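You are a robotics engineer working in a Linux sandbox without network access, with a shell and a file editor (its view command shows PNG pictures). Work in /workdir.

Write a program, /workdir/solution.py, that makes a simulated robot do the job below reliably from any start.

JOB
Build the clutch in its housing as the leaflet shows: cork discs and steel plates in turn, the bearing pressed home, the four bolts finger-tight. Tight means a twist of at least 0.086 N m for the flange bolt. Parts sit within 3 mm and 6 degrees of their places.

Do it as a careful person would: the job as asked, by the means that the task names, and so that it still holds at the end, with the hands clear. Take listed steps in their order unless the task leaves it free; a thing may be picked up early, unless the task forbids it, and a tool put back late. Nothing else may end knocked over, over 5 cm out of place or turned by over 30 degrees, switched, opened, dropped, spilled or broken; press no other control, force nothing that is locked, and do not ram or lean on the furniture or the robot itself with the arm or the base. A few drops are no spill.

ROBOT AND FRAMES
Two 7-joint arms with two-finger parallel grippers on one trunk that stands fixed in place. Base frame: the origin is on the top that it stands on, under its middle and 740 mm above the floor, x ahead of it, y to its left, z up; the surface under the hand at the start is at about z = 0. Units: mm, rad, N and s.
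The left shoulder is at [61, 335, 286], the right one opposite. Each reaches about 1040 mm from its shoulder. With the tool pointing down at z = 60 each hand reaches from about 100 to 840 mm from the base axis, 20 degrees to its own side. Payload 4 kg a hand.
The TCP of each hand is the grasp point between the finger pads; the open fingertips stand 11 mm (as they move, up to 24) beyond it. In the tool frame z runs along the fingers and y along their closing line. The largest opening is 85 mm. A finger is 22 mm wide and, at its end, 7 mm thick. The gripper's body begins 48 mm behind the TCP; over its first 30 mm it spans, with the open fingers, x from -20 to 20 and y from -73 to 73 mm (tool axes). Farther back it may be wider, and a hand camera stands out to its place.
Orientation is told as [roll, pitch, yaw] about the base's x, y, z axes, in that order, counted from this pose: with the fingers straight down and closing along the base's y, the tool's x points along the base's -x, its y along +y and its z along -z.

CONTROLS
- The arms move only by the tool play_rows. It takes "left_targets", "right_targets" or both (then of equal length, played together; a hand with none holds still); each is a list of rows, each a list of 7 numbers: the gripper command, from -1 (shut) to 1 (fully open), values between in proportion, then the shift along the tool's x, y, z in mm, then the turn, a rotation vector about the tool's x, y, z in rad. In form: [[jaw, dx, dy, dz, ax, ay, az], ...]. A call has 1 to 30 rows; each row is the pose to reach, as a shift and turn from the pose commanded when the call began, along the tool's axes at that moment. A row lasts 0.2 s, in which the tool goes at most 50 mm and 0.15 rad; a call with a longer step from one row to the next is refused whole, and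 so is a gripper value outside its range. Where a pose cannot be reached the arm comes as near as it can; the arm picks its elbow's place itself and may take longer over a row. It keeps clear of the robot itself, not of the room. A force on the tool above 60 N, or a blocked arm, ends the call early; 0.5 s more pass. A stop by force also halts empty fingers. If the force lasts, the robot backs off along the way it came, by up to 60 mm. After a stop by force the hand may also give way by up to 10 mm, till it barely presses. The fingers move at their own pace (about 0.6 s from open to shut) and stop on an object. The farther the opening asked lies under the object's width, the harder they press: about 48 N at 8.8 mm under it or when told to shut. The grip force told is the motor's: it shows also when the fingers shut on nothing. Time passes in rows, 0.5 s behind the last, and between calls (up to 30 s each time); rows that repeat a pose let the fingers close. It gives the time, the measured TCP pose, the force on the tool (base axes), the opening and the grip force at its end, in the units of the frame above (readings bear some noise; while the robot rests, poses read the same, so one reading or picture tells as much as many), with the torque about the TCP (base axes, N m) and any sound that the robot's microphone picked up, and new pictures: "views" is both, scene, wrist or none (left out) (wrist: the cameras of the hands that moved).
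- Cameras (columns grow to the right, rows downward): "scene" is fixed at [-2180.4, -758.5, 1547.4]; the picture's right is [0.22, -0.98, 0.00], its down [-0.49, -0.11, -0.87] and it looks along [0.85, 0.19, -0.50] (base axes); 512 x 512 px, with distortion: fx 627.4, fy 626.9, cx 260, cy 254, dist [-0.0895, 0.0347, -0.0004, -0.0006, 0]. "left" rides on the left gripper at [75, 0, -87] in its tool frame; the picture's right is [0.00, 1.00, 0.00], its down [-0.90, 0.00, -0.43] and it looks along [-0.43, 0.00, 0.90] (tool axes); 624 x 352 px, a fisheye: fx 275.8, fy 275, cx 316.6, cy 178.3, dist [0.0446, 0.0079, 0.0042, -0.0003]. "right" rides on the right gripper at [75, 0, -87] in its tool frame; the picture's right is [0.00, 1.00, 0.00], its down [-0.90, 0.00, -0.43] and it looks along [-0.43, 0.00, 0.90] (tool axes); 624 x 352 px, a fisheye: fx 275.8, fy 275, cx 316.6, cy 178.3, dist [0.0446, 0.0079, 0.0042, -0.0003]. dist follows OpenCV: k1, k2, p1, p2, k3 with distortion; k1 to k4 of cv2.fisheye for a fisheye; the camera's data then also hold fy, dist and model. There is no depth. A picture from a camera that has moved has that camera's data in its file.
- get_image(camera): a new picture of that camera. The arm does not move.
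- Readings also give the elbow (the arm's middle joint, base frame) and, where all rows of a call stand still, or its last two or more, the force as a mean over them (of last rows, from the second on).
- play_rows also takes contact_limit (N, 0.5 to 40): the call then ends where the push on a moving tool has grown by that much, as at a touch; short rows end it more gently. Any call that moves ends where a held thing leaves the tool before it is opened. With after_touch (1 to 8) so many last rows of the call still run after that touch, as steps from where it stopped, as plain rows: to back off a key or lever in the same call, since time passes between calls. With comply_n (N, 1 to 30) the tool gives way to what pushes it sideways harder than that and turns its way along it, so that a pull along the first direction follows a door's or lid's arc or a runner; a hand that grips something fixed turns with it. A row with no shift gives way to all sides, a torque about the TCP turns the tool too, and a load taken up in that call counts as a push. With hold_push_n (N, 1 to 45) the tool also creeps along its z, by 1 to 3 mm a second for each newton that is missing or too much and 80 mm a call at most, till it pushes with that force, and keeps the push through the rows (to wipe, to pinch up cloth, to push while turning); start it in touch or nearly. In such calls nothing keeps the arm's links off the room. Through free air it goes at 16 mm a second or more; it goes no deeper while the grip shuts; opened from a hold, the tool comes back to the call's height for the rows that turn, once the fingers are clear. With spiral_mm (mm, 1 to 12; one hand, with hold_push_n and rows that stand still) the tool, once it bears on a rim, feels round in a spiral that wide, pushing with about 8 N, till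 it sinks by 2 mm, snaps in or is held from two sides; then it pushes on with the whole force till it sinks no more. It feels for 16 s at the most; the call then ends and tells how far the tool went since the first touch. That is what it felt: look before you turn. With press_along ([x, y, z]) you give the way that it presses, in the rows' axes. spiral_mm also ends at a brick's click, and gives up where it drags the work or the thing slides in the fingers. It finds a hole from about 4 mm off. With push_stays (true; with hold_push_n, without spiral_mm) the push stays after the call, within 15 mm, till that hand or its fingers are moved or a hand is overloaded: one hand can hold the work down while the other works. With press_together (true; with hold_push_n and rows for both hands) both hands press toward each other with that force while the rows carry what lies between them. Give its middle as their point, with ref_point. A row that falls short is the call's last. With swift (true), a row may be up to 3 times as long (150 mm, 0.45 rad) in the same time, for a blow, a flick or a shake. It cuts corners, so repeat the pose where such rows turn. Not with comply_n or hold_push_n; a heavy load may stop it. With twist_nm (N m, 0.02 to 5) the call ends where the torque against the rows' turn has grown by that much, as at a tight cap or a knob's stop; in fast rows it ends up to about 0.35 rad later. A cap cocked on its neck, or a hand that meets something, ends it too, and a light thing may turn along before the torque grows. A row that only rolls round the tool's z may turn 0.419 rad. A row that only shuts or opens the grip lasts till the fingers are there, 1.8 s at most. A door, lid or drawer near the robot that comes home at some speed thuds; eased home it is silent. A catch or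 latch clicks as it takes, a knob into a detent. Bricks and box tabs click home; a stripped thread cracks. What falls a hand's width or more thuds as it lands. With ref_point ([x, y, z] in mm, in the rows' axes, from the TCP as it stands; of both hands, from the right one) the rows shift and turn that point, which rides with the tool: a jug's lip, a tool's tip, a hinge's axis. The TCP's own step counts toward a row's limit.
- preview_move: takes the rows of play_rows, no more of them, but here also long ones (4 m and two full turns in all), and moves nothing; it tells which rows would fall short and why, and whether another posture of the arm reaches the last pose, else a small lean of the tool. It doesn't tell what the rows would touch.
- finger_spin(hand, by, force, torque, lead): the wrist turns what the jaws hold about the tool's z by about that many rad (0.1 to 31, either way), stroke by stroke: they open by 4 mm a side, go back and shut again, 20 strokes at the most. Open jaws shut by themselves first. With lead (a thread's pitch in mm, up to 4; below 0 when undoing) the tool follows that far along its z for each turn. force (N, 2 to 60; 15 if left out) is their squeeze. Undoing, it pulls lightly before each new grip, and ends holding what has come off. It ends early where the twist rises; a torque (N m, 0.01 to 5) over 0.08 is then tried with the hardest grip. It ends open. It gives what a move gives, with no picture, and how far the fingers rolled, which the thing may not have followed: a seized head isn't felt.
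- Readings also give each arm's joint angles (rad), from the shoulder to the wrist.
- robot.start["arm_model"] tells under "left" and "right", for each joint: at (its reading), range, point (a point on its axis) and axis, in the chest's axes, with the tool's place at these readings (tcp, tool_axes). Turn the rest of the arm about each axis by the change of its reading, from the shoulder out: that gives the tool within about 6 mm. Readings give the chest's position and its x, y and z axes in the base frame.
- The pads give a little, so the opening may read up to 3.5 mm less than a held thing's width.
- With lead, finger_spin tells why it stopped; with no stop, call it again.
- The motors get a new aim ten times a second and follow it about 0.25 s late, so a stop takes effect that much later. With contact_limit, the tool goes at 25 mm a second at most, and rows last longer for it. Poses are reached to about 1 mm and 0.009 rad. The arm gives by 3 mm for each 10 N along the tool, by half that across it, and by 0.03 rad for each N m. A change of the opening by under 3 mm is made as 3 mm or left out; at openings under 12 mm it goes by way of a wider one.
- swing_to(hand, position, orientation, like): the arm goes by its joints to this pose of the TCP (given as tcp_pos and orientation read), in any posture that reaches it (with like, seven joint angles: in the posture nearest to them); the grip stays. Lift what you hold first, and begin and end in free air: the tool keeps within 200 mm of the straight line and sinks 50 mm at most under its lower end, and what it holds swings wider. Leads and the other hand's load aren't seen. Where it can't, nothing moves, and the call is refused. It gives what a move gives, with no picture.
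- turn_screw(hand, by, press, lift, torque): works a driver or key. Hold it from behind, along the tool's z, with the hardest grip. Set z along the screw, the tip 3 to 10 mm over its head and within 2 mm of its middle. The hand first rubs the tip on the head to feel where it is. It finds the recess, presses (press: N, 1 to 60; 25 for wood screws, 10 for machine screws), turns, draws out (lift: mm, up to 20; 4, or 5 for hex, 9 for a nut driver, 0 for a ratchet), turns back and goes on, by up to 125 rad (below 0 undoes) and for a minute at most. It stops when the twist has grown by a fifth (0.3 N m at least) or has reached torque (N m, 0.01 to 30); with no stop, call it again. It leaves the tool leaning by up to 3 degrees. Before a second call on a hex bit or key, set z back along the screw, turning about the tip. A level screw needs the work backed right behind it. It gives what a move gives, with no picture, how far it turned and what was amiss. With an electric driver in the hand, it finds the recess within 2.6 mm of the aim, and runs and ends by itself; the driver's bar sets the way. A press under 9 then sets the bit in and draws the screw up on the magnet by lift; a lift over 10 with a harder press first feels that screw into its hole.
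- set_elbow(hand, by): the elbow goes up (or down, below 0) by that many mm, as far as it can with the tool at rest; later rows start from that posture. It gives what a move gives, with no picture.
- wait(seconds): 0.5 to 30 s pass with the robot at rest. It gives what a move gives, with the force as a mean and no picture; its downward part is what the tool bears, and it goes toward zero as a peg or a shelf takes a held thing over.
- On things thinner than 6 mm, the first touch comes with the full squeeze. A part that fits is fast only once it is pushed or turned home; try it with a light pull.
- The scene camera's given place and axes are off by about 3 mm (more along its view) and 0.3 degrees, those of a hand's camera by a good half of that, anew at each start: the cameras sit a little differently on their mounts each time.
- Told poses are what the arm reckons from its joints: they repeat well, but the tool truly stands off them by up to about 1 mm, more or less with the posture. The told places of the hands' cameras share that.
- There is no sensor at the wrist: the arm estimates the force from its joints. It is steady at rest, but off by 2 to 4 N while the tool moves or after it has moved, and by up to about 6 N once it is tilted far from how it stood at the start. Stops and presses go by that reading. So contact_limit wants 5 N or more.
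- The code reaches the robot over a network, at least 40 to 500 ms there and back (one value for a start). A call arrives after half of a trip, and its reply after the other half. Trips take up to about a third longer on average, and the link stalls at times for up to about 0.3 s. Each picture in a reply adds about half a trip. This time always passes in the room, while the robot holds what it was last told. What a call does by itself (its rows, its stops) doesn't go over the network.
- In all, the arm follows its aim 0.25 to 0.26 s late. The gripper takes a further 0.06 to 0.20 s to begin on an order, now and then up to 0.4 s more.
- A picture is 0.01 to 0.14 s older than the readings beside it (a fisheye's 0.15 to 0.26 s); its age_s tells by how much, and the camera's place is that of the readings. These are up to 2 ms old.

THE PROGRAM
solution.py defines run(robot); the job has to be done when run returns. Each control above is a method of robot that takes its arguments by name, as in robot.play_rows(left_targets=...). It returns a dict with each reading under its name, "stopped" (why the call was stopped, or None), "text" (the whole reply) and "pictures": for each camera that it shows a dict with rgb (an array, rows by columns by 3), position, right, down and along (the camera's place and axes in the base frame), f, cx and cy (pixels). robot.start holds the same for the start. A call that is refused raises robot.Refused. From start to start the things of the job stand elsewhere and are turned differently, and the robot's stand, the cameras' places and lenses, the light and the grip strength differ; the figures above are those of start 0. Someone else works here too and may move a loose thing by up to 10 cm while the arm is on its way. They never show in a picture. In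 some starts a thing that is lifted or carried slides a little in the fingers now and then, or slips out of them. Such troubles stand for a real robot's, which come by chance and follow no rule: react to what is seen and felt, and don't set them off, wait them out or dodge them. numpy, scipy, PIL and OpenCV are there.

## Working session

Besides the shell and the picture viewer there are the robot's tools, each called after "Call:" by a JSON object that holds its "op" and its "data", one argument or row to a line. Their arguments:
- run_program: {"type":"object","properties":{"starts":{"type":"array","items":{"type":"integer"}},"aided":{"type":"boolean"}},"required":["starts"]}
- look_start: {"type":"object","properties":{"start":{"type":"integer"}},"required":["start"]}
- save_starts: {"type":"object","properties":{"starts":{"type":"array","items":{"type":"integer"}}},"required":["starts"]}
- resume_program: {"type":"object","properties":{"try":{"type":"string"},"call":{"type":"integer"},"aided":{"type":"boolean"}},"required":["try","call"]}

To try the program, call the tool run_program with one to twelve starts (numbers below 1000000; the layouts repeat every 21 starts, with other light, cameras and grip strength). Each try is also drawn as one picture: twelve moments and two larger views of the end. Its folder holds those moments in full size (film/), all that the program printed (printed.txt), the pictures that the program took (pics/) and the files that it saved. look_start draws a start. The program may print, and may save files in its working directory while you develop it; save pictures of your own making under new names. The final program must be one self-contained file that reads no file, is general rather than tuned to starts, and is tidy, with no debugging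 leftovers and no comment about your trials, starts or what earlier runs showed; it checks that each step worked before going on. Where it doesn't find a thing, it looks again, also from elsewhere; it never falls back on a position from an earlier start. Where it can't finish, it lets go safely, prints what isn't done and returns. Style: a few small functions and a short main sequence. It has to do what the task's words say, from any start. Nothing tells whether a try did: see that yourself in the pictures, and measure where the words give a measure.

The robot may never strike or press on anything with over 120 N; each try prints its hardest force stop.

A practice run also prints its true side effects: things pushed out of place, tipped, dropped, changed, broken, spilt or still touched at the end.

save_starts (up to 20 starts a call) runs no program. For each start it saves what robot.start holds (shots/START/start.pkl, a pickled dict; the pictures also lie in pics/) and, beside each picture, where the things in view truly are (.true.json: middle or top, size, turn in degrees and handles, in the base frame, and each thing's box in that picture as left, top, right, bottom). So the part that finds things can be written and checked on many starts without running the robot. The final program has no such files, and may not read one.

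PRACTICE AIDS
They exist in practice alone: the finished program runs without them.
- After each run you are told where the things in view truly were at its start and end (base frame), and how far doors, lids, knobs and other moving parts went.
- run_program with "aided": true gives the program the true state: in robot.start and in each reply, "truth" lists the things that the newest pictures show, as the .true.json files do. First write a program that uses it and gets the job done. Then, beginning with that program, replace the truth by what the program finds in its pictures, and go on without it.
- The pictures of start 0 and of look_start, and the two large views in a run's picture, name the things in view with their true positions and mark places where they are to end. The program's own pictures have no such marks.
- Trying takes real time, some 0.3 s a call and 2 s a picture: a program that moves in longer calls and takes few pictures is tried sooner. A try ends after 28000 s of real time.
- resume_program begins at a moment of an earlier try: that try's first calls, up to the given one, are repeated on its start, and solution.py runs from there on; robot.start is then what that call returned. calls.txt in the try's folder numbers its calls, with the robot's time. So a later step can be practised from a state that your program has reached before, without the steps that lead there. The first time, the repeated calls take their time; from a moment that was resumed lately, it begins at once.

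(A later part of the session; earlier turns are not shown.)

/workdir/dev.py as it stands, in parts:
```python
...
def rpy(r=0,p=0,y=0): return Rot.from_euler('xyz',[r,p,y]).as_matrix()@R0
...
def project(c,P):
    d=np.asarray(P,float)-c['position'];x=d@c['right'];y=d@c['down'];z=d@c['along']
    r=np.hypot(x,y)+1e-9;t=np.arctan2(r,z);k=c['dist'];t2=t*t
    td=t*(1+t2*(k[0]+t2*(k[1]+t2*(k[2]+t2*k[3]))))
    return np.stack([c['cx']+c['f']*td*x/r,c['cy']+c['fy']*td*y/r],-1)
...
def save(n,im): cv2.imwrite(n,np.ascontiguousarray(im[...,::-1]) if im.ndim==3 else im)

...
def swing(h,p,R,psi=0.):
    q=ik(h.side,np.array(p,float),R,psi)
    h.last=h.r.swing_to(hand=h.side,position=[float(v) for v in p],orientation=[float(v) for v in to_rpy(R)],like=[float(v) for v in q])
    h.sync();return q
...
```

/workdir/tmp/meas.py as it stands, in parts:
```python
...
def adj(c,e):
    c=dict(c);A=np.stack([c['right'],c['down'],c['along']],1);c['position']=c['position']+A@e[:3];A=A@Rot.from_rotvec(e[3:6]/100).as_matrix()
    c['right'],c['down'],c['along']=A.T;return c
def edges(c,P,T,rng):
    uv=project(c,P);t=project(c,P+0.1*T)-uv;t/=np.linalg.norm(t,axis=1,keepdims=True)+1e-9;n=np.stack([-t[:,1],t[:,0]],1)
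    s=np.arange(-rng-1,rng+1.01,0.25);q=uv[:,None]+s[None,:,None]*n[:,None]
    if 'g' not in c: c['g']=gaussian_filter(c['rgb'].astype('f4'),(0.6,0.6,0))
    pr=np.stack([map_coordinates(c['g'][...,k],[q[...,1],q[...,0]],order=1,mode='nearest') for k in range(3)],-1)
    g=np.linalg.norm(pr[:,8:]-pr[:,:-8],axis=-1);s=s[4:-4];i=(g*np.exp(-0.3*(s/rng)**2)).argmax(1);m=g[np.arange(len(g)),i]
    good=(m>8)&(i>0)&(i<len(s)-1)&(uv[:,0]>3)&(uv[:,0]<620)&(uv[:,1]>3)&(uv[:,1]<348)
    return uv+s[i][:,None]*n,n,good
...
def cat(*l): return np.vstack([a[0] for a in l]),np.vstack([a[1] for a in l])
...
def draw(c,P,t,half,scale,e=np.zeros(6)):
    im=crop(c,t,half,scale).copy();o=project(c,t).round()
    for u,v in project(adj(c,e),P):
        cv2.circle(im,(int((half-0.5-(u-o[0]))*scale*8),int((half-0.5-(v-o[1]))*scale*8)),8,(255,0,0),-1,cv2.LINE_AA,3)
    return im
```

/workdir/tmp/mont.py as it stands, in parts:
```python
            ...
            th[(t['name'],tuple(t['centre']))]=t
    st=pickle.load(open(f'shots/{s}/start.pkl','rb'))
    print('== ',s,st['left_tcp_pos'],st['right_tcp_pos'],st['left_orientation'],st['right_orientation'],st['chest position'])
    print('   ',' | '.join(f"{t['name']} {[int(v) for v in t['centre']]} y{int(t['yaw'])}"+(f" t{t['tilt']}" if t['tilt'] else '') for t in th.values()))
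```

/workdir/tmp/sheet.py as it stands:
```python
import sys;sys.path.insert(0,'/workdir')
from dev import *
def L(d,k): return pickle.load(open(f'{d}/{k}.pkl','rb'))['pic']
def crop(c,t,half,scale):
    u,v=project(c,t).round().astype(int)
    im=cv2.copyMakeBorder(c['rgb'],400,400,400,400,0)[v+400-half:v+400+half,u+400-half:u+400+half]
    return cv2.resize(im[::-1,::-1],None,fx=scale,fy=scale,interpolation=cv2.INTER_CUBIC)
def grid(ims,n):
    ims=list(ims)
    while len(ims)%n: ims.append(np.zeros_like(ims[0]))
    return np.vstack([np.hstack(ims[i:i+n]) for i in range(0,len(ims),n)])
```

Call:
{"op": "run_program", "data": {
  "starts": [0,1,2,3,4,5,6,7,8,9,10]
}}

```text
start 0: the program ran to its end; ended at 32 s after 19 calls; force stops 0; side effects: none; picture: runs/005_start0/film.png
truly, at the start (base frame, mm): thrust washer middle [368.0, 175.0, 18.0], turned -90.0 degrees; clutch centre middle [370.0, -248.0, 27.0], turned -97.0 degrees; cork disc middle [196.0, -85.0, 14.0], turned -78.0 degrees; plain steel plate middle [205.0, -411.0, 13.0], turned -82.0 degrees; cork disc middle [196.0, 65.0, 14.0], turned -60.0 degrees; plain steel plate middle [207.0, -561.0, 13.0], turned -68.0 degrees; cork disc middle [346.0, -85.0, 14.0], turned -42.0 degrees; plain steel plate middle [355.0, -409.0, 13.0], turned -54.0 degrees; cork disc middle [346.0, 65.0, 14.0], turned -24.0 degrees; spring plate middle [93.0, -513.0, 9.0], turned -134.0 degrees; lifter pin middle [198.0, -561.0, 7.0], turned 105.0 degrees; green spring middle [287.0, 243.0, 12.0], turned 49.0 degrees; green spring middle [245.0, 239.0, 12.0], turned 136.0 degrees; green spring middle [81.0, -45.0, 12.0], turned -151.0 degrees; green spring middle [-10.0, 204.0, 12.0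], turned -14.0 degrees; release bearing middle [433.0, -705.0, 5.0], turned -156.0 degrees
truly, at the end (base frame, mm): clutch centre middle [370.0, -248.0, 27.0], turned -97.0 degrees; cork disc middle [196.0, -85.0, 14.0], turned -78.0 degrees; plain steel plate middle [205.0, -411.0, 13.0], turned -82.0 degrees; cork disc middle [196.0, 65.0, 14.0], turned -60.0 degrees; plain steel plate middle [207.0, -561.0, 13.0], turned -68.0 degrees; cork disc middle [346.0, -85.0, 14.0], turned -42.0 degrees; plain steel plate middle [355.0, -409.0, 13.0], turned -54.0 degrees; cork disc middle [346.0, 65.0, 14.0], turned -24.0 degrees; spring plate middle [93.0, -513.0, 9.0], turned -134.0 degrees; lifter pin middle [198.0, -561.0, 7.0], turned 105.0 degrees; green spring middle [287.0, 243.0, 12.0], turned 49.0 degrees; green spring middle [245.0, 239.0, 12.0], turned 136.0 degrees; release bearing middle [433.0, -705.0, 5.0], turned -156.0 degrees; flange bolt middle [302.0, -730.0, 10.0], turned 151.0 degrees; flange bolt middle [245.0, -725.0, 10.0], turned 29.0 degrees; flange bolt middle [581.0, -528.0, 10.0], turned 113.0 degrees

start 1: the program ran to its end; ended at 34 s after 19 calls; force stops 0; side effects: none; picture: runs/005_start1/film.png
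truly, at the start (base frame, mm): thrust washer middle [418.0, 425.0, 18.0], turned -90.0 degrees; clutch centre middle [435.0, -23.0, 27.0], turned -90.0 degrees; cork disc middle [246.0, 165.0, 14.0], turned -78.0 degrees; plain steel plate middle [244.0, -168.0, 13.0], turned -83.0 degrees; cork disc middle [246.0, 315.0, 14.0], turned -60.0 degrees; plain steel plate middle [243.0, -318.0, 13.0], turned -69.0 degrees; cork disc middle [396.0, 165.0, 14.0], turned -42.0 degrees; plain steel plate middle [394.0, -169.0, 13.0], turned -55.0 degrees; cork disc middle [396.0, 315.0, 14.0], turned -24.0 degrees; spring plate middle [137.0, -152.0, 9.0], turned 92.0 degrees; lifter pin middle [252.0, -182.0, 7.0], turned 44.0 degrees; green spring middle [212.0, 513.0, 12.0], turned 142.0 degrees; green spring middle [501.0, 287.0, 12.0], turned 88.0 degrees; green spring middle [585.0, 388.0, 12.0], turned -111.0 degrees; green spring middle [351.0, 496.0, 12.0], turned -172.0 degrees; release bearing middle [540.0, -216.0, 5.0], turned 41.0 degrees
truly, at the end (base frame, mm): thrust washer middle [418.0, 425.0, 18.0], turned -90.0 degrees; clutch centre middle [435.0, -23.0, 27.0], turned -90.0 degrees; cork disc middle [246.0, 165.0, 14.0], turned -78.0 degrees; plain steel plate middle [244.0, -168.0, 13.0], turned -83.0 degrees; cork disc middle [246.0, 315.0, 14.0], turned -60.0 degrees; plain steel plate middle [243.0, -318.0, 13.0], turned -69.0 degrees; cork disc middle [396.0, 165.0, 14.0], turned -42.0 degrees; plain steel plate middle [394.0, -169.0, 13.0], turned -55.0 degrees; cork disc middle [396.0, 315.0, 14.0], turned -24.0 degrees; spring plate middle [137.0, -152.0, 9.0], turned 92.0 degrees; green spring middle [212.0, 513.0, 12.0], turned 142.0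 degrees; green spring middle [501.0, 287.0, 12.0], turned 88.0 degrees; green spring middle [585.0, 388.0, 12.0], turned -111.0 degrees; green spring middle [351.0, 496.0, 12.0], turned -172.0 degrees; release bearing middle [540.0, -216.0, 5.0], turned 41.0 degrees; flange bolt middle [415.0, -513.0, 10.0], turned 60.0 degrees

start 2: the program ran to its end; ended at 41 s after 19 calls; force stops 0; side effects: none; picture: runs/005_start2/film.png
truly, at the start (base frame, mm): thrust washer middle [411.0, 132.0, 18.0], turned -93.0 degrees; clutch centre middle [413.0, -302.0, 27.0], turned -90.0 degrees; cork disc middle [246.0, -135.0, 14.0], turned -78.0 degrees; plain steel plate middle [248.0, -460.0, 13.0], turned -80.0 degrees; cork disc middle [246.0, 15.0, 14.0], turned -60.0 degrees; plain steel plate middle [254.0, -610.0, 13.0], turned -66.0 degrees; cork disc middle [396.0, -135.0, 14.0], turned -42.0 degrees; plain steel plate middle [397.0, -454.0, 13.0], turned -52.0 degrees; cork disc middle [396.0, 15.0, 14.0], turned -24.0 degrees; spring plate middle [167.0, -494.0, 17.0], turned -87.0 degrees; lifter pin middle [309.0, -637.0, 10.0], turned 27.0 degrees; green spring middle [411.0, 225.0, 12.0], turned -125.0 degrees; green spring middle [339.0, 204.0, 12.0], turned -108.0 degrees; green spring middle [581.0, -49.0, 12.0], turned -64.0 degrees; green spring middle [50.0, 201.0, 12.0], turned -53.0 degrees; release bearing middle [474.0, -625.0, 5.0], turned 64.0 degrees
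truly, at the end (base frame, mm): thrust washer middle [411.0, 132.0, 18.0], turned -93.0 degrees; clutch centre middle [413.0, -302.0, 27.0], turned -90.0 degrees; cork disc middle [246.0, -135.0, 14.0], turned -78.0 degrees; plain steel plate middle [248.0, -460.0, 13.0], turned -80.0 degrees; cork disc middle [246.0, 15.0, 14.0], turned -60.0 degrees; plain steel plate middle [254.0, -610.0, 13.0], turned -66.0 degrees; cork disc middle [396.0, -135.0, 14.0], turned -42.0 degrees; plain steel plate middle [397.0, -454.0, 13.0], turned -52.0 degrees; cork disc middle [396.0, 15.0, 14.0], turned -24.0 degrees; spring plate middle [167.0, -494.0, 17.0], turned -87.0 degrees; lifter pin middle [309.0, -637.0, 10.0], turned 27.0 degrees; green spring middle [411.0, 225.0, 12.0], turned -125.0 degrees; green spring middle [339.0, 204.0, 12.0], turned -108.0 degrees; green spring middle [581.0, -49.0, 12.0], turned -64.0 degrees; green spring middle [50.0, 201.0, 12.0], turned -53.0 degrees; release bearing middle [474.0, -625.0, 5.0], turned 64.0 degrees

start 3: the program ran to its end; ended at 31 s after 19 calls; force stops 0; side effects: none; picture: runs/005_start3/film.png
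truly, at the start (base frame, mm): thrust washer middle [414.0, 427.0, 18.0], turned -90.0 degrees; clutch centre middle [448.0, -17.0, 27.0], turned -90.0 degrees; cork disc middle [246.0, 165.0, 14.0], turned -78.0 degrees; plain steel plate middle [236.0, -169.0, 13.0], turned -84.0 degrees; cork disc middle [246.0, 315.0, 14.0], turned -60.0 degrees; plain steel plate middle [234.0, -319.0, 13.0], turned -70.0 degrees; cork disc middle [396.0, 165.0, 14.0], turned -42.0 degrees; plain steel plate middle [385.0, -171.0, 13.0], turned -56.0 degrees; cork disc middle [396.0, 315.0, 14.0], turned -24.0 degrees; spring plate middle [463.0, -220.0, 17.0], turned -130.0 degrees; lifter pin middle [484.0, -508.0, 9.0], turned -150.0 degrees; green spring middle [117.0, 111.0, 12.0], turned -18.0 degrees; green spring middle [581.0, 436.0, 12.0], turned -27.0 degrees; green spring middle [117.0, 457.0, 12.0], turned 115.0 degrees; green spring middle [509.0, 278.0, 12.0], turned 162.0 degrees; release bearing middle [472.0, -350.0, 5.0], turned 41.0 degrees
truly, at the end (base frame, mm): thrust washer middle [414.0, 427.0, 18.0], turned -90.0 degrees; clutch centre middle [448.0, -17.0, 27.0], turned -90.0 degrees; cork disc middle [246.0, 165.0, 14.0], turned -78.0 degrees; plain steel plate middle [236.0, -169.0, 13.0], turned -84.0 degrees; cork disc middle [246.0, 315.0, 14.0], turned -60.0 degrees; plain steel plate middle [234.0, -319.0, 13.0], turned -70.0 degrees; cork disc middle [396.0, 165.0, 14.0], turned -42.0 degrees; plain steel plate middle [385.0, -171.0, 13.0], turned -56.0 degrees; cork disc middle [396.0, 315.0, 14.0], turned -24.0 degrees; spring plate middle [463.0, -220.0, 17.0], turned -130.0 degrees; lifter pin middle [484.0, -508.0, 9.0], turned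 -150.0 degrees; green spring middle [117.0, 111.0, 12.0], turned -18.0 degrees; green spring middle [581.0, 436.0, 12.0], turned -27.0 degrees; green spring middle [117.0, 457.0, 12.0], turned 115.0 degrees; green spring middle [509.0, 278.0, 12.0], turned 162.0 degrees; release bearing middle [472.0, -350.0, 5.0], turned 41.0 degrees

start 4: the program ran to its end; ended at 36 s after 19 calls; force stops 0; side effects: none; picture: runs/005_start4/film.png
truly, at the start (base frame, mm): thrust washer middle [418.0, 525.0, 18.0], turned -90.0 degrees; clutch centre middle [453.0, 90.0, 27.0], turned -77.0 degrees; cork disc middle [246.0, 265.0, 14.0], turned -78.0 degrees; plain steel plate middle [246.0, -65.0, 13.0], turned -83.0 degrees; cork disc middle [246.0, 415.0, 14.0], turned -60.0 degrees; plain steel plate middle [246.0, -215.0, 13.0], turned -69.0 degrees; cork disc middle [396.0, 265.0, 14.0], turned -42.0 degrees; plain steel plate middle [396.0, -65.0, 13.0], turned -55.0 degrees; cork disc middle [396.0, 415.0, 14.0], turned -24.0 degrees; spring plate middle [397.0, -87.0, 23.0], turned 100.0 degrees; lifter pin middle [291.0, -422.0, 9.0], turned 14.0 degrees; green spring middle [520.0, 584.0, 12.0], turned -69.0 degrees; green spring middle [370.0, 626.0, 12.0], turned 30.0 degrees; green spring middle [82.0, 427.0, 12.0], turned 32.0 degrees; green spring middle [127.0, 405.0, 12.0], turned 150.0 degrees; release bearing middle [496.0, -199.0, 5.0], turned 145.0 degrees
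truly, at the end (base frame, mm): thrust washer middle [418.0, 525.0, 18.0], turned -90.0 degrees; clutch centre middle [453.0, 90.0, 27.0], turned -77.0 degrees; cork disc middle [246.0, 265.0, 14.0], turned -78.0 degrees; plain steel plate middle [246.0, -65.0, 13.0], turned -83.0 degrees; cork disc middle [246.0, 415.0, 14.0], turned -60.0 degrees; plain steel plate middle [246.0, -215.0, 13.0], turned -69.0 degrees; cork disc middle [396.0, 265.0, 14.0], turned -42.0 degrees; plain steel plate middle [396.0, -65.0, 13.0], turned -55.0 degrees; cork disc middle [396.0, 415.0, 14.0], turned -24.0 degrees; spring plate middle [397.0, -87.0, 23.0], turned 100.0 degrees; lifter pin middle [291.0, -422.0, 9.0], turned 14.0 degrees; green spring middle [520.0, 584.0, 12.0], turned -69.0 degrees; green spring middle [370.0, 626.0, 12.0], turned 30.0 degrees; green spring middle [82.0, 427.0, 12.0], turned 32.0 degrees; green spring middle [127.0, 405.0, 12.0], turned 150.0 degrees; flange bolt middle [171.0, -416.0, 10.0], turned -5.0 degrees

start 5: the program ran to its end; ended at 35 s after 19 calls; force stops 0; side effects: none; picture: runs/005_start5/film.png
truly, at the start (base frame, mm): thrust washer middle [390.0, 541.0, 18.0], turned -96.0 degrees; clutch centre middle [468.0, 86.0, 27.0], turned 84.0 degrees; cork disc middle [246.0, 265.0, 14.0], turned -78.0 degrees; plain steel plate middle [246.0, -65.0, 13.0], turned -83.0 degrees; cork disc middle [246.0, 415.0, 14.0], turned -60.0 degrees; plain steel plate middle [246.0, -215.0, 13.0], turned -69.0 degrees; cork disc middle [396.0, 265.0, 14.0], turned -42.0 degrees; plain steel plate middle [396.0, -65.0, 13.0], turned -55.0 degrees; cork disc middle [396.0, 415.0, 14.0], turned -24.0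 degrees; spring plate middle [374.0, -76.0, 23.0], turned -108.0 degrees; lifter pin middle [274.0, -101.0, 23.0], turned -53.0 degrees; green spring middle [295.0, 555.0, 20.0], turned -174.0 degrees; green spring middle [126.0, 558.0, 12.0], turned 1.0 degrees; green spring middle [535.0, 361.0, 12.0], turned -102.0 degrees; green spring middle [203.0, 656.0, 12.0], turned -152.0 degrees; release bearing middle [514.0, -264.0, 5.0], turned -163.0 degrees
truly, at the end (base frame, mm): thrust washer middle [390.0, 541.0, 18.0], turned -96.0 degrees; clutch centre middle [468.0, 86.0, 27.0], turned 84.0 degrees; cork disc middle [246.0, 265.0, 14.0], turned -78.0 degrees; plain steel plate middle [246.0, -65.0, 13.0], turned -83.0 degrees; cork disc middle [246.0, 415.0, 14.0], turned -60.0 degrees; plain steel plate middle [246.0, -215.0, 13.0], turned -69.0 degrees; cork disc middle [396.0, 265.0, 14.0], turned -42.0 degrees; cork disc middle [396.0, 415.0, 14.0], turned -24.0 degrees; spring plate middle [374.0, -76.0, 23.0], turned -108.0 degrees; green spring middle [295.0, 555.0, 20.0], turned -174.0 degrees; green spring middle [126.0, 558.0, 12.0], turned 1.0 degrees; green spring middle [535.0, 361.0, 12.0], turned -102.0 degrees; green spring middle [203.0, 656.0, 12.0], turned -152.0 degrees; flange bolt middle [205.0, -425.0, 10.0], turned -171.0 degrees; flange bolt middle [486.0, -317.0, 10.0], turned -98.0 degrees; peg board middle [297.0, 551.0, 8.0], turned 174.0 degrees

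start 6: the program ran to its end; ended at 28 s after 19 calls; force stops 0; side effects: none; picture: runs/005_start6/film.png
truly, at the start (base frame, mm): thrust washer middle [418.0, 325.0, 18.0], turned -90.0 degrees; clutch centre middle [424.0, -112.0, 27.0], turned -81.0 degrees; cork disc middle [246.0, 65.0, 14.0], turned -78.0 degrees; plain steel plate middle [245.0, -266.0, 13.0], turned -86.0 degrees; cork disc middle [246.0, 215.0, 14.0], turned -60.0 degrees; plain steel plate middle [238.0, -416.0, 13.0], turned -72.0 degrees; cork disc middle [396.0, 65.0, 14.0], turned -42.0 degrees; plain steel plate middle [395.0, -274.0, 13.0], turned -58.0 degrees; cork disc middle [396.0, 215.0, 14.0], turned -24.0 degrees; spring plate middle [336.0, -392.0, 22.0], turned 112.0 degrees; lifter pin middle [252.0, -329.0, 9.0], turned -150.0 degrees; green spring middle [148.0, 390.0, 12.0], turned 50.0 degrees; green spring middle [409.0, 401.0, 12.0], turned -80.0 degrees; green spring middle [87.0, 250.0, 12.0], turned 156.0 degrees; green spring middle [611.0, 152.0, 12.0], turned -125.0 degrees; release bearing middle [513.0, -555.0, 5.0], turned 115.0 degrees
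truly, at the end (base frame, mm): thrust washer middle [418.0, 325.0, 18.0], turned -90.0 degrees; cork disc middle [246.0, 65.0, 14.0], turned -78.0 degrees; plain steel plate middle [245.0, -266.0, 13.0], turned -86.0 degrees; cork disc middle [246.0, 215.0, 14.0], turned -60.0 degrees; plain steel plate middle [238.0, -416.0, 13.0], turned -72.0 degrees; cork disc middle [396.0, 65.0, 14.0], turned -42.0 degrees; plain steel plate middle [395.0, -274.0, 13.0], turned -58.0 degrees; cork disc middle [396.0, 215.0, 14.0], turned -24.0 degrees; spring plate middle [336.0, -392.0, 22.0], turned 112.0 degrees; lifter pin middle [252.0, -329.0, 9.0], turned -150.0 degrees; green spring middle [148.0, 390.0, 12.0], turned 50.0 degrees; green spring middle [409.0, 401.0, 12.0], turned -80.0 degrees; green spring middle [87.0, 250.0, 12.0], turned 156.0 degrees; release bearing middle [513.0, -555.0, 5.0], turned 115.0 degrees; flange bolt middle [97.0, -630.0, 10.0], turned -150.0 degrees; flange bolt middle [394.0, -584.0, 10.0], turned 5.0 degrees

start 7: the program ran to its end; ended at 40 s after 19 calls; force stops 0; side effects: none; picture: runs/005_start7/film.png
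truly, at the start (base frame, mm): thrust washer middle [418.0, 125.0, 18.0], turned -90.0 degrees; clutch centre middle [440.0, -311.0, 27.0], turned -90.0 degrees; cork disc middle [246.0, -135.0, 14.0], turned -78.0 degrees; plain steel plate middle [246.0, -465.0, 13.0], turned -83.0 degrees; cork disc middle [246.0, 15.0, 14.0], turned -60.0 degrees; plain steel plate middle [246.0, -615.0, 13.0], turned -69.0 degrees; cork disc middle [396.0, -135.0, 14.0], turned -42.0 degrees; plain steel plate middle [396.0, -465.0, 13.0], turned -55.0 degrees; cork disc middle [396.0, 15.0, 14.0], turned -24.0 degrees; spring plate middle [280.0, -472.0, 23.0], turned -143.0 degrees; lifter pin middle [391.0, -374.0, 9.0], turned -107.0 degrees; green spring middle [161.0, 218.0, 12.0], turned -55.0 degrees; green spring middle [506.0, 131.0, 12.0], turned -113.0 degrees; green spring middle [88.0, -47.0, 12.0], turned 37.0 degrees; green spring middle [548.0, 32.0, 12.0], turned 149.0 degrees; release bearing middle [73.0, -687.0, 5.0], turned -55.0 degrees
truly, at the end (base frame, mm): clutch centre middle [440.0, -311.0, 27.0], turned -90.0 degrees; cork disc middle [246.0, -135.0, 14.0], turned -78.0 degrees; plain steel plate middle [246.0, -465.0, 13.0], turned -83.0 degrees; cork disc middle [246.0, 15.0, 14.0], turned -60.0 degrees; plain steel plate middle [246.0, -615.0, 13.0], turned -69.0 degrees; cork disc middle [396.0, -135.0, 14.0], turned -42.0 degrees; plain steel plate middle [396.0, -465.0, 13.0], turned -55.0 degrees; cork disc middle [396.0, 15.0, 14.0], turned -24.0 degrees; spring plate middle [280.0, -472.0, 23.0], turned -143.0 degrees; lifter pin middle [391.0, -374.0, 9.0], turned -107.0 degrees; green spring middle [161.0, 218.0, 12.0], turned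 -55.0 degrees; green spring middle [88.0, -47.0, 12.0], turned 37.0 degrees; release bearing middle [73.0, -687.0, 5.0], turned -55.0 degrees; flange bolt middle [128.0, -800.0, 10.0], turned -18.0 degrees; flange bolt middle [98.0, -410.0, 10.0], turned -136.0 degrees; flange bolt middle [351.0, -843.0, 10.0], turned -119.0 degrees

start 8: the program ran to its end; ended at 36 s after 19 calls; force stops 0; side effects: none; picture: runs/005_start8/film.png
truly, at the start (base frame, mm): thrust washer middle [399.0, 230.0, 18.0], turned -92.0 degrees; clutch centre middle [422.0, -208.0, 27.0], turned -76.0 degrees; cork disc middle [246.0, -35.0, 14.0], turned -78.0 degrees; plain steel plate middle [250.0, -365.0, 13.0], turned -86.0 degrees; cork disc middle [246.0, 115.0, 14.0], turned -60.0 degrees; plain steel plate middle [241.0, -515.0, 13.0], turned -72.0 degrees; cork disc middle [396.0, -35.0, 14.0], turned -42.0 degrees; plain steel plate middle [399.0, -373.0, 13.0], turned -58.0 degrees; cork disc middle [396.0, 115.0, 14.0], turned -24.0 degrees; spring plate middle [435.0, -485.0, 20.0], turned -101.0 degrees; lifter pin middle [518.0, -326.0, 9.0], turned 66.0 degrees; green spring middle [316.0, 364.0, 12.0], turned 125.0 degrees; green spring middle [339.0, 322.0, 12.0], turned -43.0 degrees; green spring middle [77.0, 90.0, 12.0], turned 14.0 degrees; green spring middle [460.0, 232.0, 8.0], turned 88.0 degrees; release bearing middle [508.0, -383.0, 5.0], turned -8.0 degrees
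truly, at the end (base frame, mm): thrust washer middle [399.0, 230.0, 18.0], turned -92.0 degrees; clutch centre middle [422.0, -208.0, 27.0], turned -76.0 degrees; cork disc middle [246.0, -35.0, 14.0], turned -78.0 degrees; plain steel plate middle [250.0, -365.0, 13.0], turned -86.0 degrees; cork disc middle [246.0, 115.0, 14.0], turned -60.0 degrees; plain steel plate middle [241.0, -515.0, 13.0], turned -72.0 degrees; cork disc middle [396.0, -35.0, 14.0], turned -42.0 degrees; plain steel plate middle [399.0, -373.0, 13.0], turned -58.0 degrees; cork disc middle [396.0, 115.0, 14.0], turned -24.0 degrees; spring plate middle [435.0, -485.0, 20.0], turned -101.0 degrees; lifter pin middle [518.0, -326.0, 9.0], turned 66.0 degrees; green spring middle [316.0, 364.0, 12.0], turned 125.0 degrees; green spring middle [339.0, 322.0, 12.0], turned -43.0 degrees; green spring middle [460.0, 232.0, 8.0], turned 88.0 degrees; release bearing middle [508.0, -383.0, 5.0], turned -8.0 degrees; flange bolt middle [63.0, -520.0, 10.0], turned -41.0 degrees

start 9: the program ran to its end; ended at 38 s after 19 calls; force stops 0; side effects: none; picture: runs/005_start9/film.png
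truly, at the start (base frame, mm): thrust washer middle [400.0, 149.0, 18.0], turned -87.0 degrees; clutch centre middle [427.0, -314.0, 27.0], turned -72.0 degrees; cork disc middle [246.0, -135.0, 14.0], turned -78.0 degrees; plain steel plate middle [253.0, -466.0, 13.0], turned -86.0 degrees; cork disc middle [246.0, 15.0, 14.0], turned -60.0 degrees; plain steel plate middle [245.0, -615.0, 13.0], turned -72.0 degrees; cork disc middle [396.0, -135.0, 14.0], turned -42.0 degrees; plain steel plate middle [403.0, -474.0, 13.0], turned -58.0 degrees; cork disc middle [396.0, 15.0, 14.0], turned -24.0 degrees; spring plate middle [277.0, -482.0, 23.0], turned 133.0 degrees; lifter pin middle [312.0, -753.0, 9.0], turned 81.0 degrees; green spring middle [532.0, 96.0, 12.0], turned -144.0 degrees; green spring middle [173.0, 229.0, 12.0], turned -126.0 degrees; green spring middle [535.0, 16.0, 12.0], turned -75.0 degrees; green spring middle [62.0, 93.0, 12.0], turned 10.0 degrees; release bearing middle [490.0, -588.0, 5.0], turned -70.0 degrees
truly, at the end (base frame, mm): clutch centre middle [427.0, -314.0, 27.0], turned -72.0 degrees; cork disc middle [246.0, -135.0, 14.0], turned -78.0 degrees; plain steel plate middle [253.0, -466.0, 13.0], turned -86.0 degrees; cork disc middle [246.0, 15.0, 14.0], turned -60.0 degrees; plain steel plate middle [245.0, -615.0, 13.0], turned -72.0 degrees; cork disc middle [396.0, -135.0, 14.0], turned -42.0 degrees; plain steel plate middle [403.0, -474.0, 13.0], turned -58.0 degrees; cork disc middle [396.0, 15.0, 14.0], turned -24.0 degrees; spring plate middle [277.0, -482.0, 23.0], turned 133.0 degrees; lifter pin middle [312.0, -753.0, 9.0], turned 81.0 degrees; green spring middle [532.0, 96.0, 12.0], turned -144.0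 degrees; green spring middle [173.0, 229.0, 12.0], turned -126.0 degrees; green spring middle [535.0, 16.0, 12.0], turned -75.0 degrees; release bearing middle [490.0, -588.0, 5.0], turned -70.0 degrees; flange bolt middle [140.0, -846.0, 10.0], turned 131.0 degrees; flange bolt middle [82.0, -411.0, 10.0], turned 6.0 degrees

start 10: the program ran to its end; ended at 39 s after 19 calls; force stops 0; side effects: none; picture: runs/005_start10/film.png
truly, at the start (base frame, mm): thrust washer middle [504.0, 147.0, 18.0], turned -90.0 degrees; clutch centre middle [444.0, -309.0, 27.0], turned -76.0 degrees; cork disc middle [246.0, -135.0, 14.0], turned -78.0 degrees; plain steel plate middle [234.0, -463.0, 13.0], turned -87.0 degrees; cork disc middle [246.0, 15.0, 14.0], turned -60.0 degrees; plain steel plate middle [224.0, -612.0, 13.0], turned -73.0 degrees; cork disc middle [396.0, -135.0, 14.0], turned -42.0 degrees; plain steel plate middle [383.0, -473.0, 13.0], turned -59.0 degrees; cork disc middle [396.0, 15.0, 14.0], turned -24.0 degrees; spring plate middle [404.0, -613.0, 21.0], turned 99.0 degrees; lifter pin middle [295.0, -413.0, 15.0], turned 138.0 degrees; green spring middle [135.0, 79.0, 12.0], turned 64.0 degrees; green spring middle [204.0, 206.0, 12.0], turned -82.0 degrees; green spring middle [573.0, -71.0, 12.0], turned 146.0 degrees; green spring middle [61.0, 95.0, 12.0], turned 32.0 degrees; release bearing middle [484.0, -424.0, 5.0], turned -79.0 degrees
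truly, at the end (base frame, mm): thrust washer middle [504.0, 147.0, 18.0], turned -90.0 degrees; clutch centre middle [444.0, -309.0, 27.0], turned -76.0 degrees; cork disc middle [246.0, -135.0, 14.0], turned -78.0 degrees; plain steel plate middle [234.0, -463.0, 13.0], turned -87.0 degrees; cork disc middle [246.0, 15.0, 14.0], turned -60.0 degrees; plain steel plate middle [224.0, -612.0, 13.0], turned -73.0 degrees; cork disc middle [396.0, -135.0, 14.0], turned -42.0 degrees; plain steel plate middle [383.0, -473.0, 13.0], turned -59.0 degrees; cork disc middle [396.0, 15.0, 14.0], turned -24.0 degrees; spring plate middle [404.0, -613.0, 21.0], turned 99.0 degrees; lifter pin middle [295.0, -413.0, 15.0], turned 138.0 degrees; green spring middle [204.0, 206.0, 12.0], turned -82.0 degrees; release bearing middle [484.0, -424.0, 5.0], turned -79.0 degrees; flange bolt middle [347.0, -819.0, 10.0], turned 156.0 degrees; flange bolt middle [31.0, -495.0, 10.0], turned 57.0 degrees; flange bolt middle [118.0, -496.0, 10.0], turned -4.0 degrees
```

```bash
cd /workdir; cat > tmp/a.py <<'E'
from sheet import *
def mosaic(pics,z=10,res=2.):
    xs=np.arange(750,-150,-res);ys=np.arange(800,-950,-res);Y,X=np.meshgrid(ys,xs);P=np.stack([X,Y,0*X+z],-1)
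    best=np.full(X.shape,1e9);out=np.zeros(X.shape+(3,),'u1')
    for c in pics:
        uv=project(c,P).astype('f4');d=np.abs(Y-c['position'][1]-0*c['along'][1])
        bad=(uv[...,0]<5)|(uv[...,0]>618)|(uv[...,1]<1)|(uv[...,1]>350)|((uv[...,1]>210)&(np.abs(uv[...,0]-316)>85))
        d[bad]=1e8;m=d<best;best[m]=d[m];out[m]=cv2.remap(c['rgb'],uv[...,0],uv[...,1],cv2.INTER_LINEAR)[m]
    return out
ims=[mosaic(pickle.load(open(f'runs/005_start{s}/survey.pkl','rb'))) for s in (0,2,5,6,7,8,9,10)]
save('tmp/a.png',grid(ims,2))
E
python3 tmp/a.py
```

```text
(no output)
```

View /workdir/tmp/a.png

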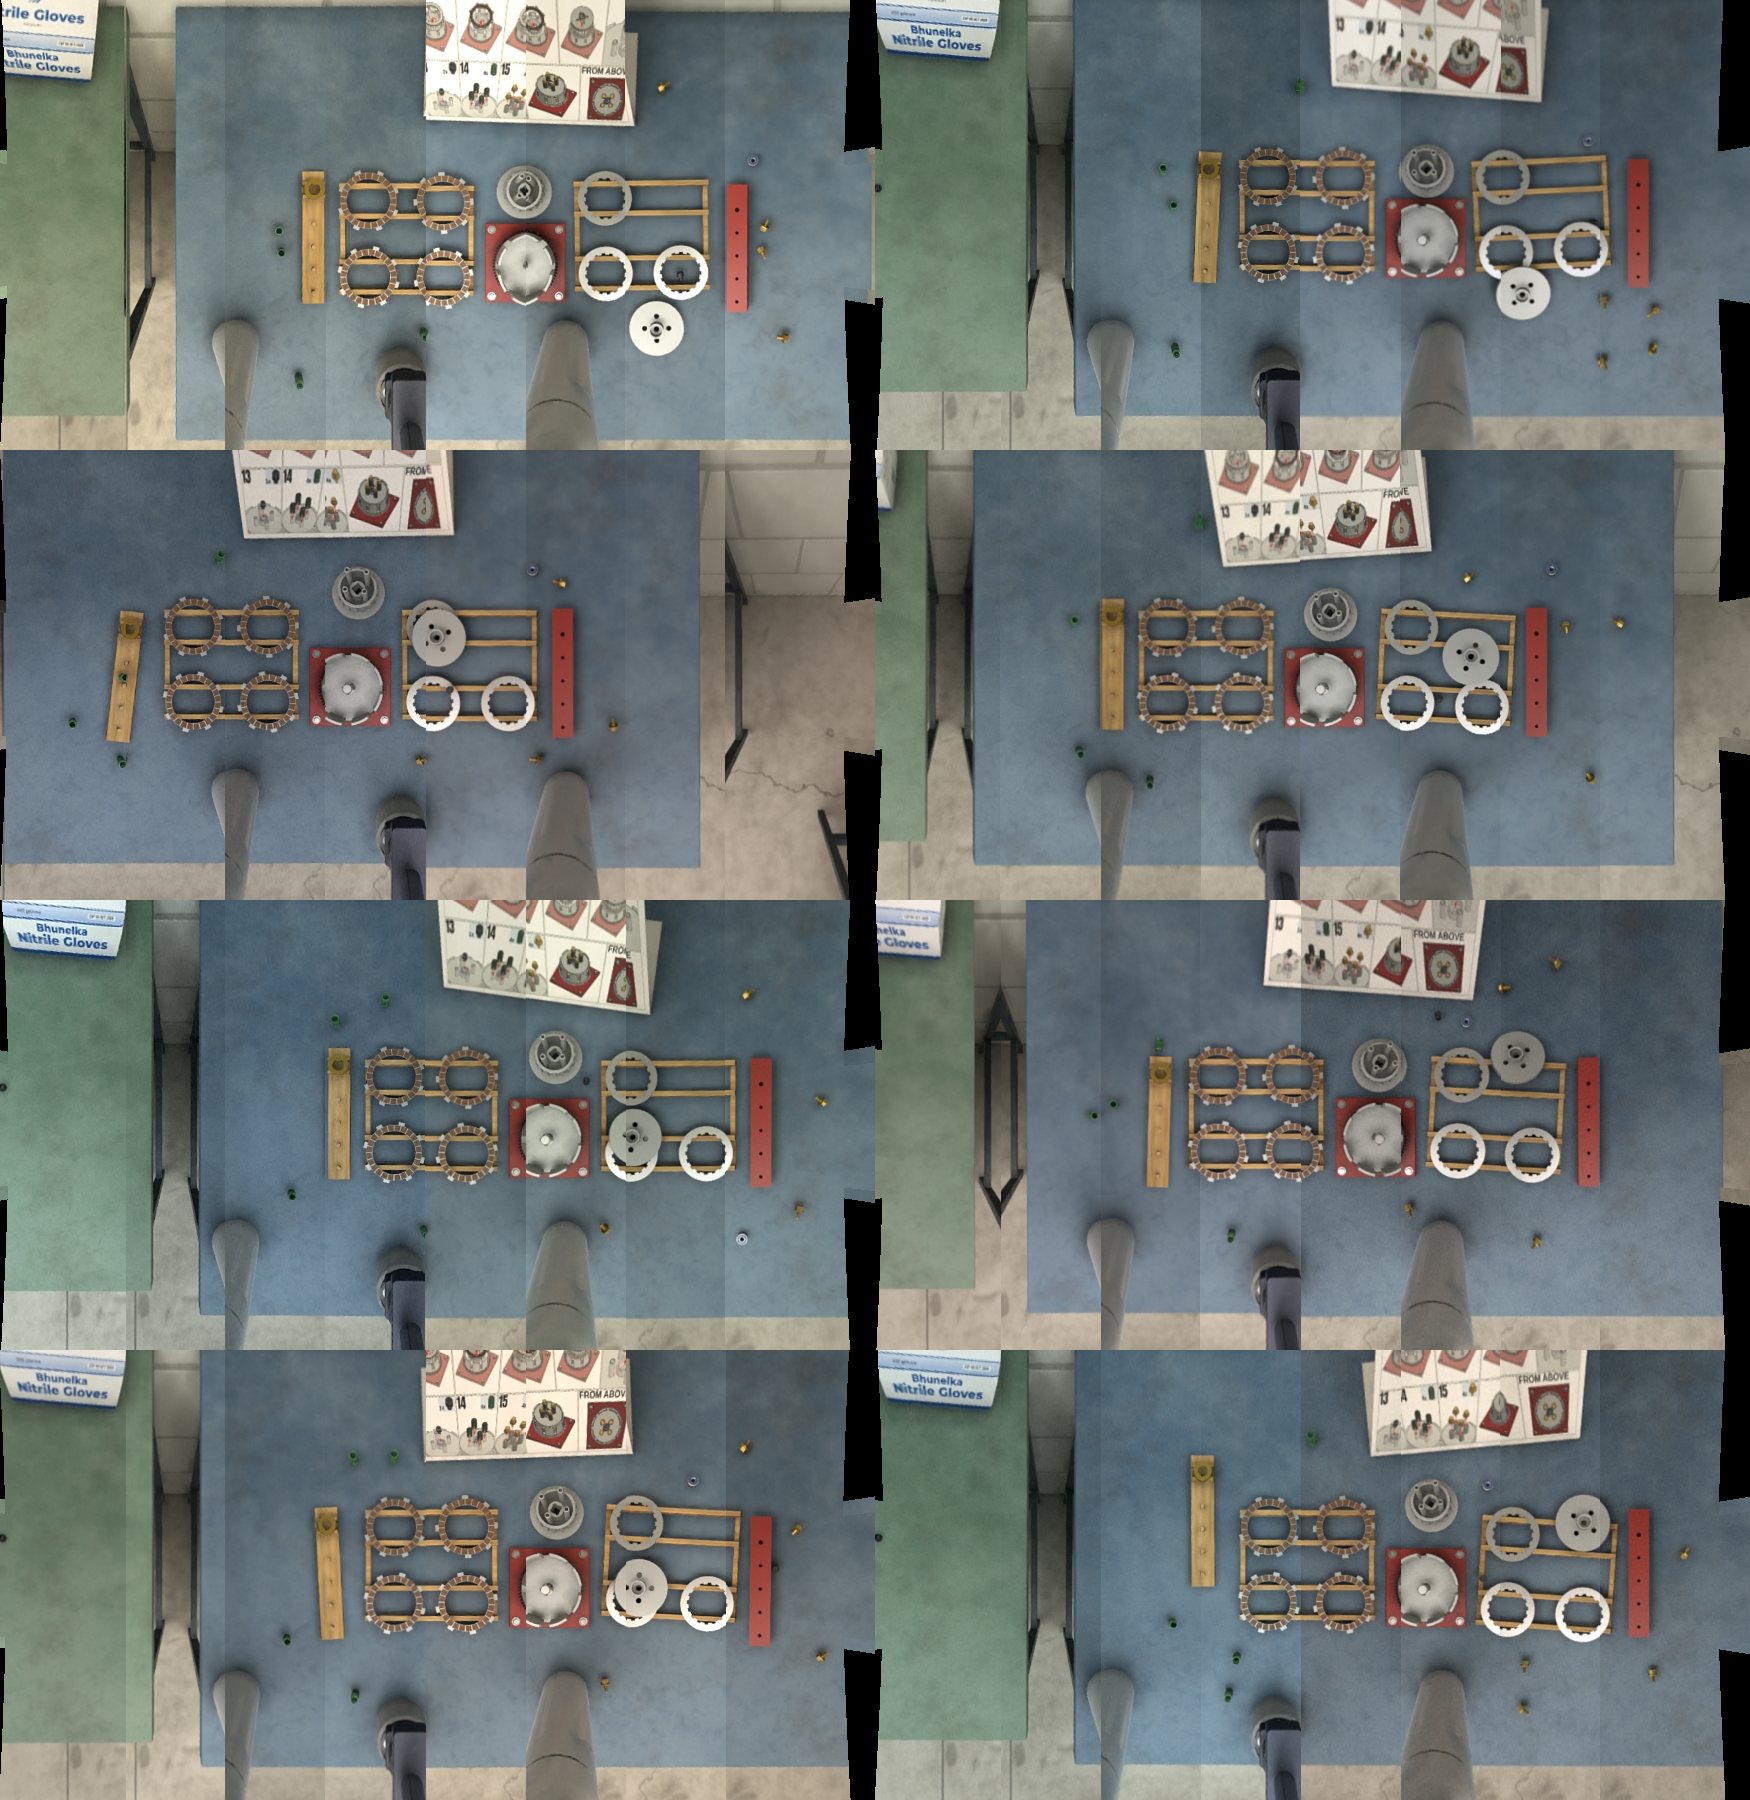

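```bash
cd /workdir
cat > tmp/a.py <<'E'
from meas import *
def toolcam(c):
    c=dict(c);a=np.arctan2(0.4305,0.9026);c['position']=np.array([75.,0,-87]);c['right']=np.array([0,1.,0]);c['down']=np.array([-np.cos(a),0,-np.sin(a)]);c['along']=np.array([-np.sin(a),0,np.cos(a)]);return c
ims=[]
for s,k in ((0,3),(5,1),(8,5)):
    c=toolcam(pickle.load(open(f'runs/005_start{s}/survey.pkl','rb'))[k])
    P=[]
    for t in np.linspace(0,1,12):
        P+=[[11,42.55,11-37*t],[-11,42.55,11-37*t],[-11+22*t,42.55,11],[11,47.5,11-37*t],[11,42.55+5*t,11]]
    c['rgb']=(255*(c['rgb']/255.)**0.6).astype('u1')
    ims.append(draw(c,np.array(P),[0,45,-5],50,6))
save('tmp/a.png',grid(ims,3))
st=pickle.load(open('shots/0/start.pkl','rb'));c=st['pictures']['right'];R=rpy(*st['right_orientation']);print(R.T@(c['position']-st['right_tcp_pos']),R.T@c['along'])
E
python3 tmp/a.py
```

```text
[ 75.7   0.3 -87.4] [-0.43  0.    0.9 ]
```

View /workdir/tmp/a.png

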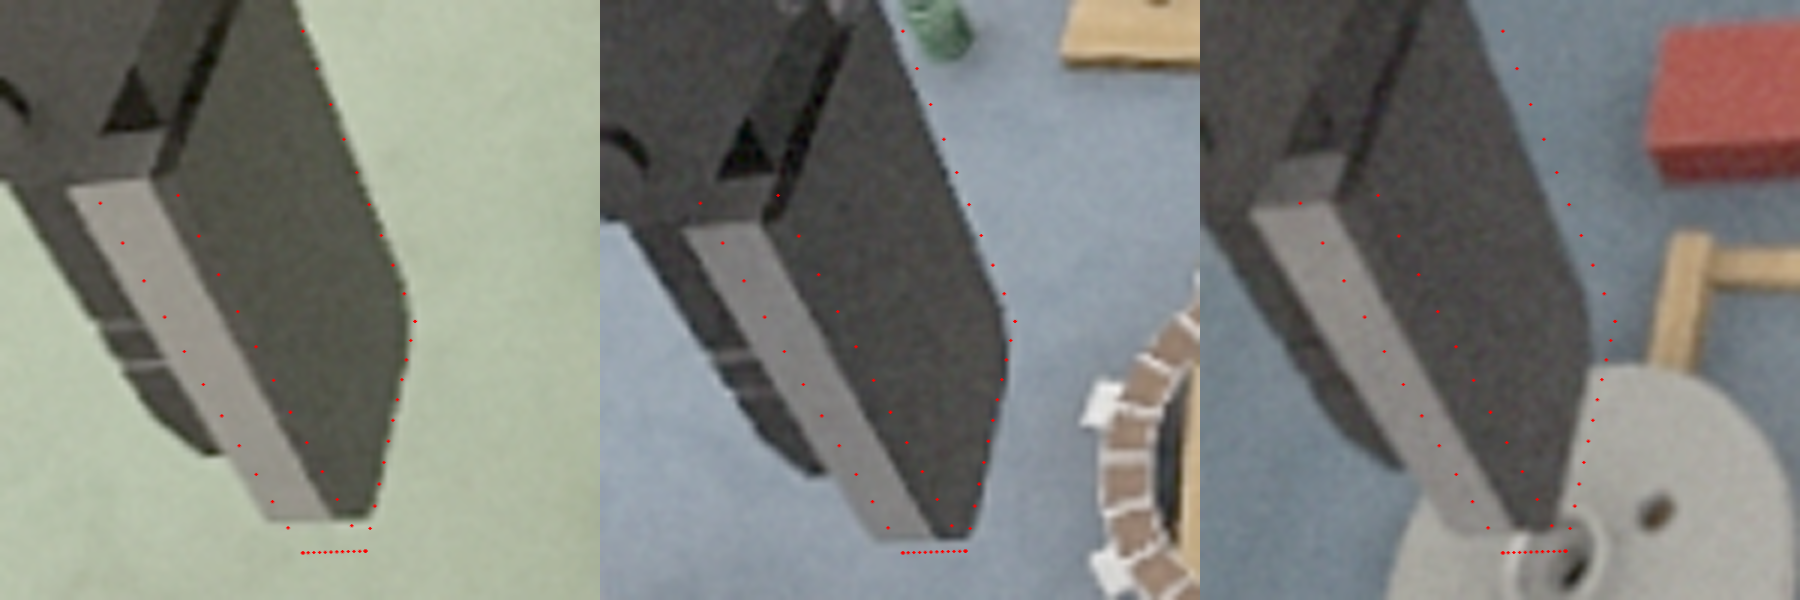

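```bash
cd /workdir; cat > tmp/a.py <<'E'
from meas import *
import glob
D=[];A=[]
for f in glob.glob('runs/003_start1/*.pkl'):
    d=pickle.load(open(f,'rb'));c=d['pic'];p,R=d['tcp'];D.append(R.T@(c['position']-p));Rc=np.stack([c['right'],c['down'],c['along']],1);A.append(Rot.from_matrix(R.T@Rc).as_quat(canonical=True))
print(np.mean(D,0),np.std(D,0));r=Rot.from_quat(A);np.set_printoptions(precision=4);print(r.mean().as_matrix(),(r*r.mean().inv()).as_rotvec().std(0))
D=[]
for s in range(20):
    st=pickle.load(open(f'shots/{s}/start.pkl','rb'))
    for side in ('left','right'):
        m=st['arm_model'][side];R=np.array(m['tool_axes']).T;c=st['pictures'][side];D.append(np.r_[R.T@(c['position']-m['tcp']-np.array(st['chest position'])),R.T@c['along'],np.array(m['tcp'])+[0,0,285.8]-st[side+'_tcp_pos']])
print(np.mean(D,0),np.std(D,0))
def toolcam(c):
    c=dict(c);a=np.radians(25.5);c['position']=np.array([75.,0,-87]);c['right']=np.array([0,1.,0]);c['down']=np.array([-np.cos(a),0,-np.sin(a)]);c['along']=np.array([-np.sin(a),0,np.cos(a)]);return c
sets=[]
for s in range(11):
    pics=pickle.load(open(f'runs/005_start{s}/survey.pkl','rb'))
    for k in (0,4):
        c=toolcam(pics[k]);c['rgb']=(255*(np.median([p['rgb'] for p in pics[k:k+4]],0)/255.)**0.6).astype('f4');sets.append(c)
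def seg(a,b,n):
    a=np.array(a,float);b=np.array(b,float);return a+np.linspace(0,1,n)[:,None]*(b-a),np.tile((b-a)/np.linalg.norm(b-a),(n,1))
def m(x,c):
    o=[]
    for s in (1,-1):
        o+=[seg([11,s*x[0],-24],[11,s*x[0],-2],8),seg([11,s*x[1],-24],[11,s*x[1],6],8),seg([11,s*44.8,x[2]],[11,s*47.8,x[2]],4),seg([11,s*43,x[3]],[11,s*44,x[3]],3),seg([-11,s*x[4],-12],[-11,s*x[4],7],8),seg([-6,s*42.55,x[5]],[6,s*42.55,x[5]],6)]
    return cat(*o)
x=np.array([48.9,43.7,-26.5,9.3,42.55,11]);es=np.zeros((len(sets),6))
for i,c in enumerate(sets):
    g=cv2.GaussianBlur(c['rgb'].mean(2),(0,0),1);gx=cv2.Sobel(g,5,1,0);gy=cv2.Sobel(g,5,0,1);P,T=m(x,c);best=-1
    uv=project(c,P);t=project(c,P+.1*T)-uv;t/=np.linalg.norm(t,axis=1,keepdims=True)
    for e in np.stack(np.meshgrid(*[np.arange(-3,3.1,.5)]*3),-1).reshape(-1,3):
        q=project(adj(c,np.r_[e,0,0,0]),P).round().astype(int);v=np.sqrt(np.abs(gx[q[:,1],q[:,0]]*t[:,1]-gy[q[:,1],q[:,0]]*t[:,0])).sum()
        if v>best: best=v;es[i,:3]=e
for rng in (2,1.5,1.5,1.5):
    obs=[edges(adj(c,e),*m(x,c),rng) for c,e in zip(sets,es)]
    def res(v):
        E=v[6:].reshape(-1,6);P=m(v[:6],0)[0]
        return np.concatenate([(((project(adj(c,e),P)-o[0])*o[1]).sum(1))[o[2]] for c,o,e in zip(sets,obs,E)]+[(E*[.15,.15,.15,1,1,1]).ravel()])
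    s=least_squares(res,np.r_[x,es.ravel()],loss='cauchy',f_scale=.4,max_nfev=8);x=s.x[:6];es=s.x[6:].reshape(-1,6)
np.set_printoptions(precision=2);print(x,np.median(np.abs(s.fun)));print(es.mean(0),es.std(0));print(es[:6])
E
time python3 tmp/a.py
```

```text
[ 74.9   -0.04 -87.36] [0.32 0.35 0.2 ]
[[-0.0003 -0.9027 -0.4303]
 [ 1.     -0.0002 -0.0003]
 [ 0.0002 -0.4303  0.9027]] [0.0009 0.0009 0.0006]
[ 75.1042  -0.0021 -87.2942  -0.4302   0.0003   0.9027  -0.0075   0.02     0.0175] [0.2654 0.2482 0.2253 0.0006 0.0006 0.0003 0.1058 0.103  0.1116]
[ 49.4   44.18 -25.76   8.14  42.82  11.32] 0.049058625946908845
[-0.03 -0.25 -0.22 -0.02  0.13 -0.  ] [0.85 0.85 1.79 0.14 0.17 0.19]
[[ 0.72 -0.32  2.56  0.05  0.23  0.08]
 [ 0.09  0.36 -2.05  0.14  0.16 -0.17]
 [-0.58 -0.69  0.75 -0.17  0.01 -0.25]
 [ 0.78 -0.78 -0.95 -0.04  0.16 -0.24]
 [ 1.67 -0.48 -1.28  0.01 -0.33  0.02]
 [ 1.38 -1.71 -1.31 -0.09  0.2   0.03]]
real	0m10.289s
user	0m12.362s
sys	0m0.204s
```

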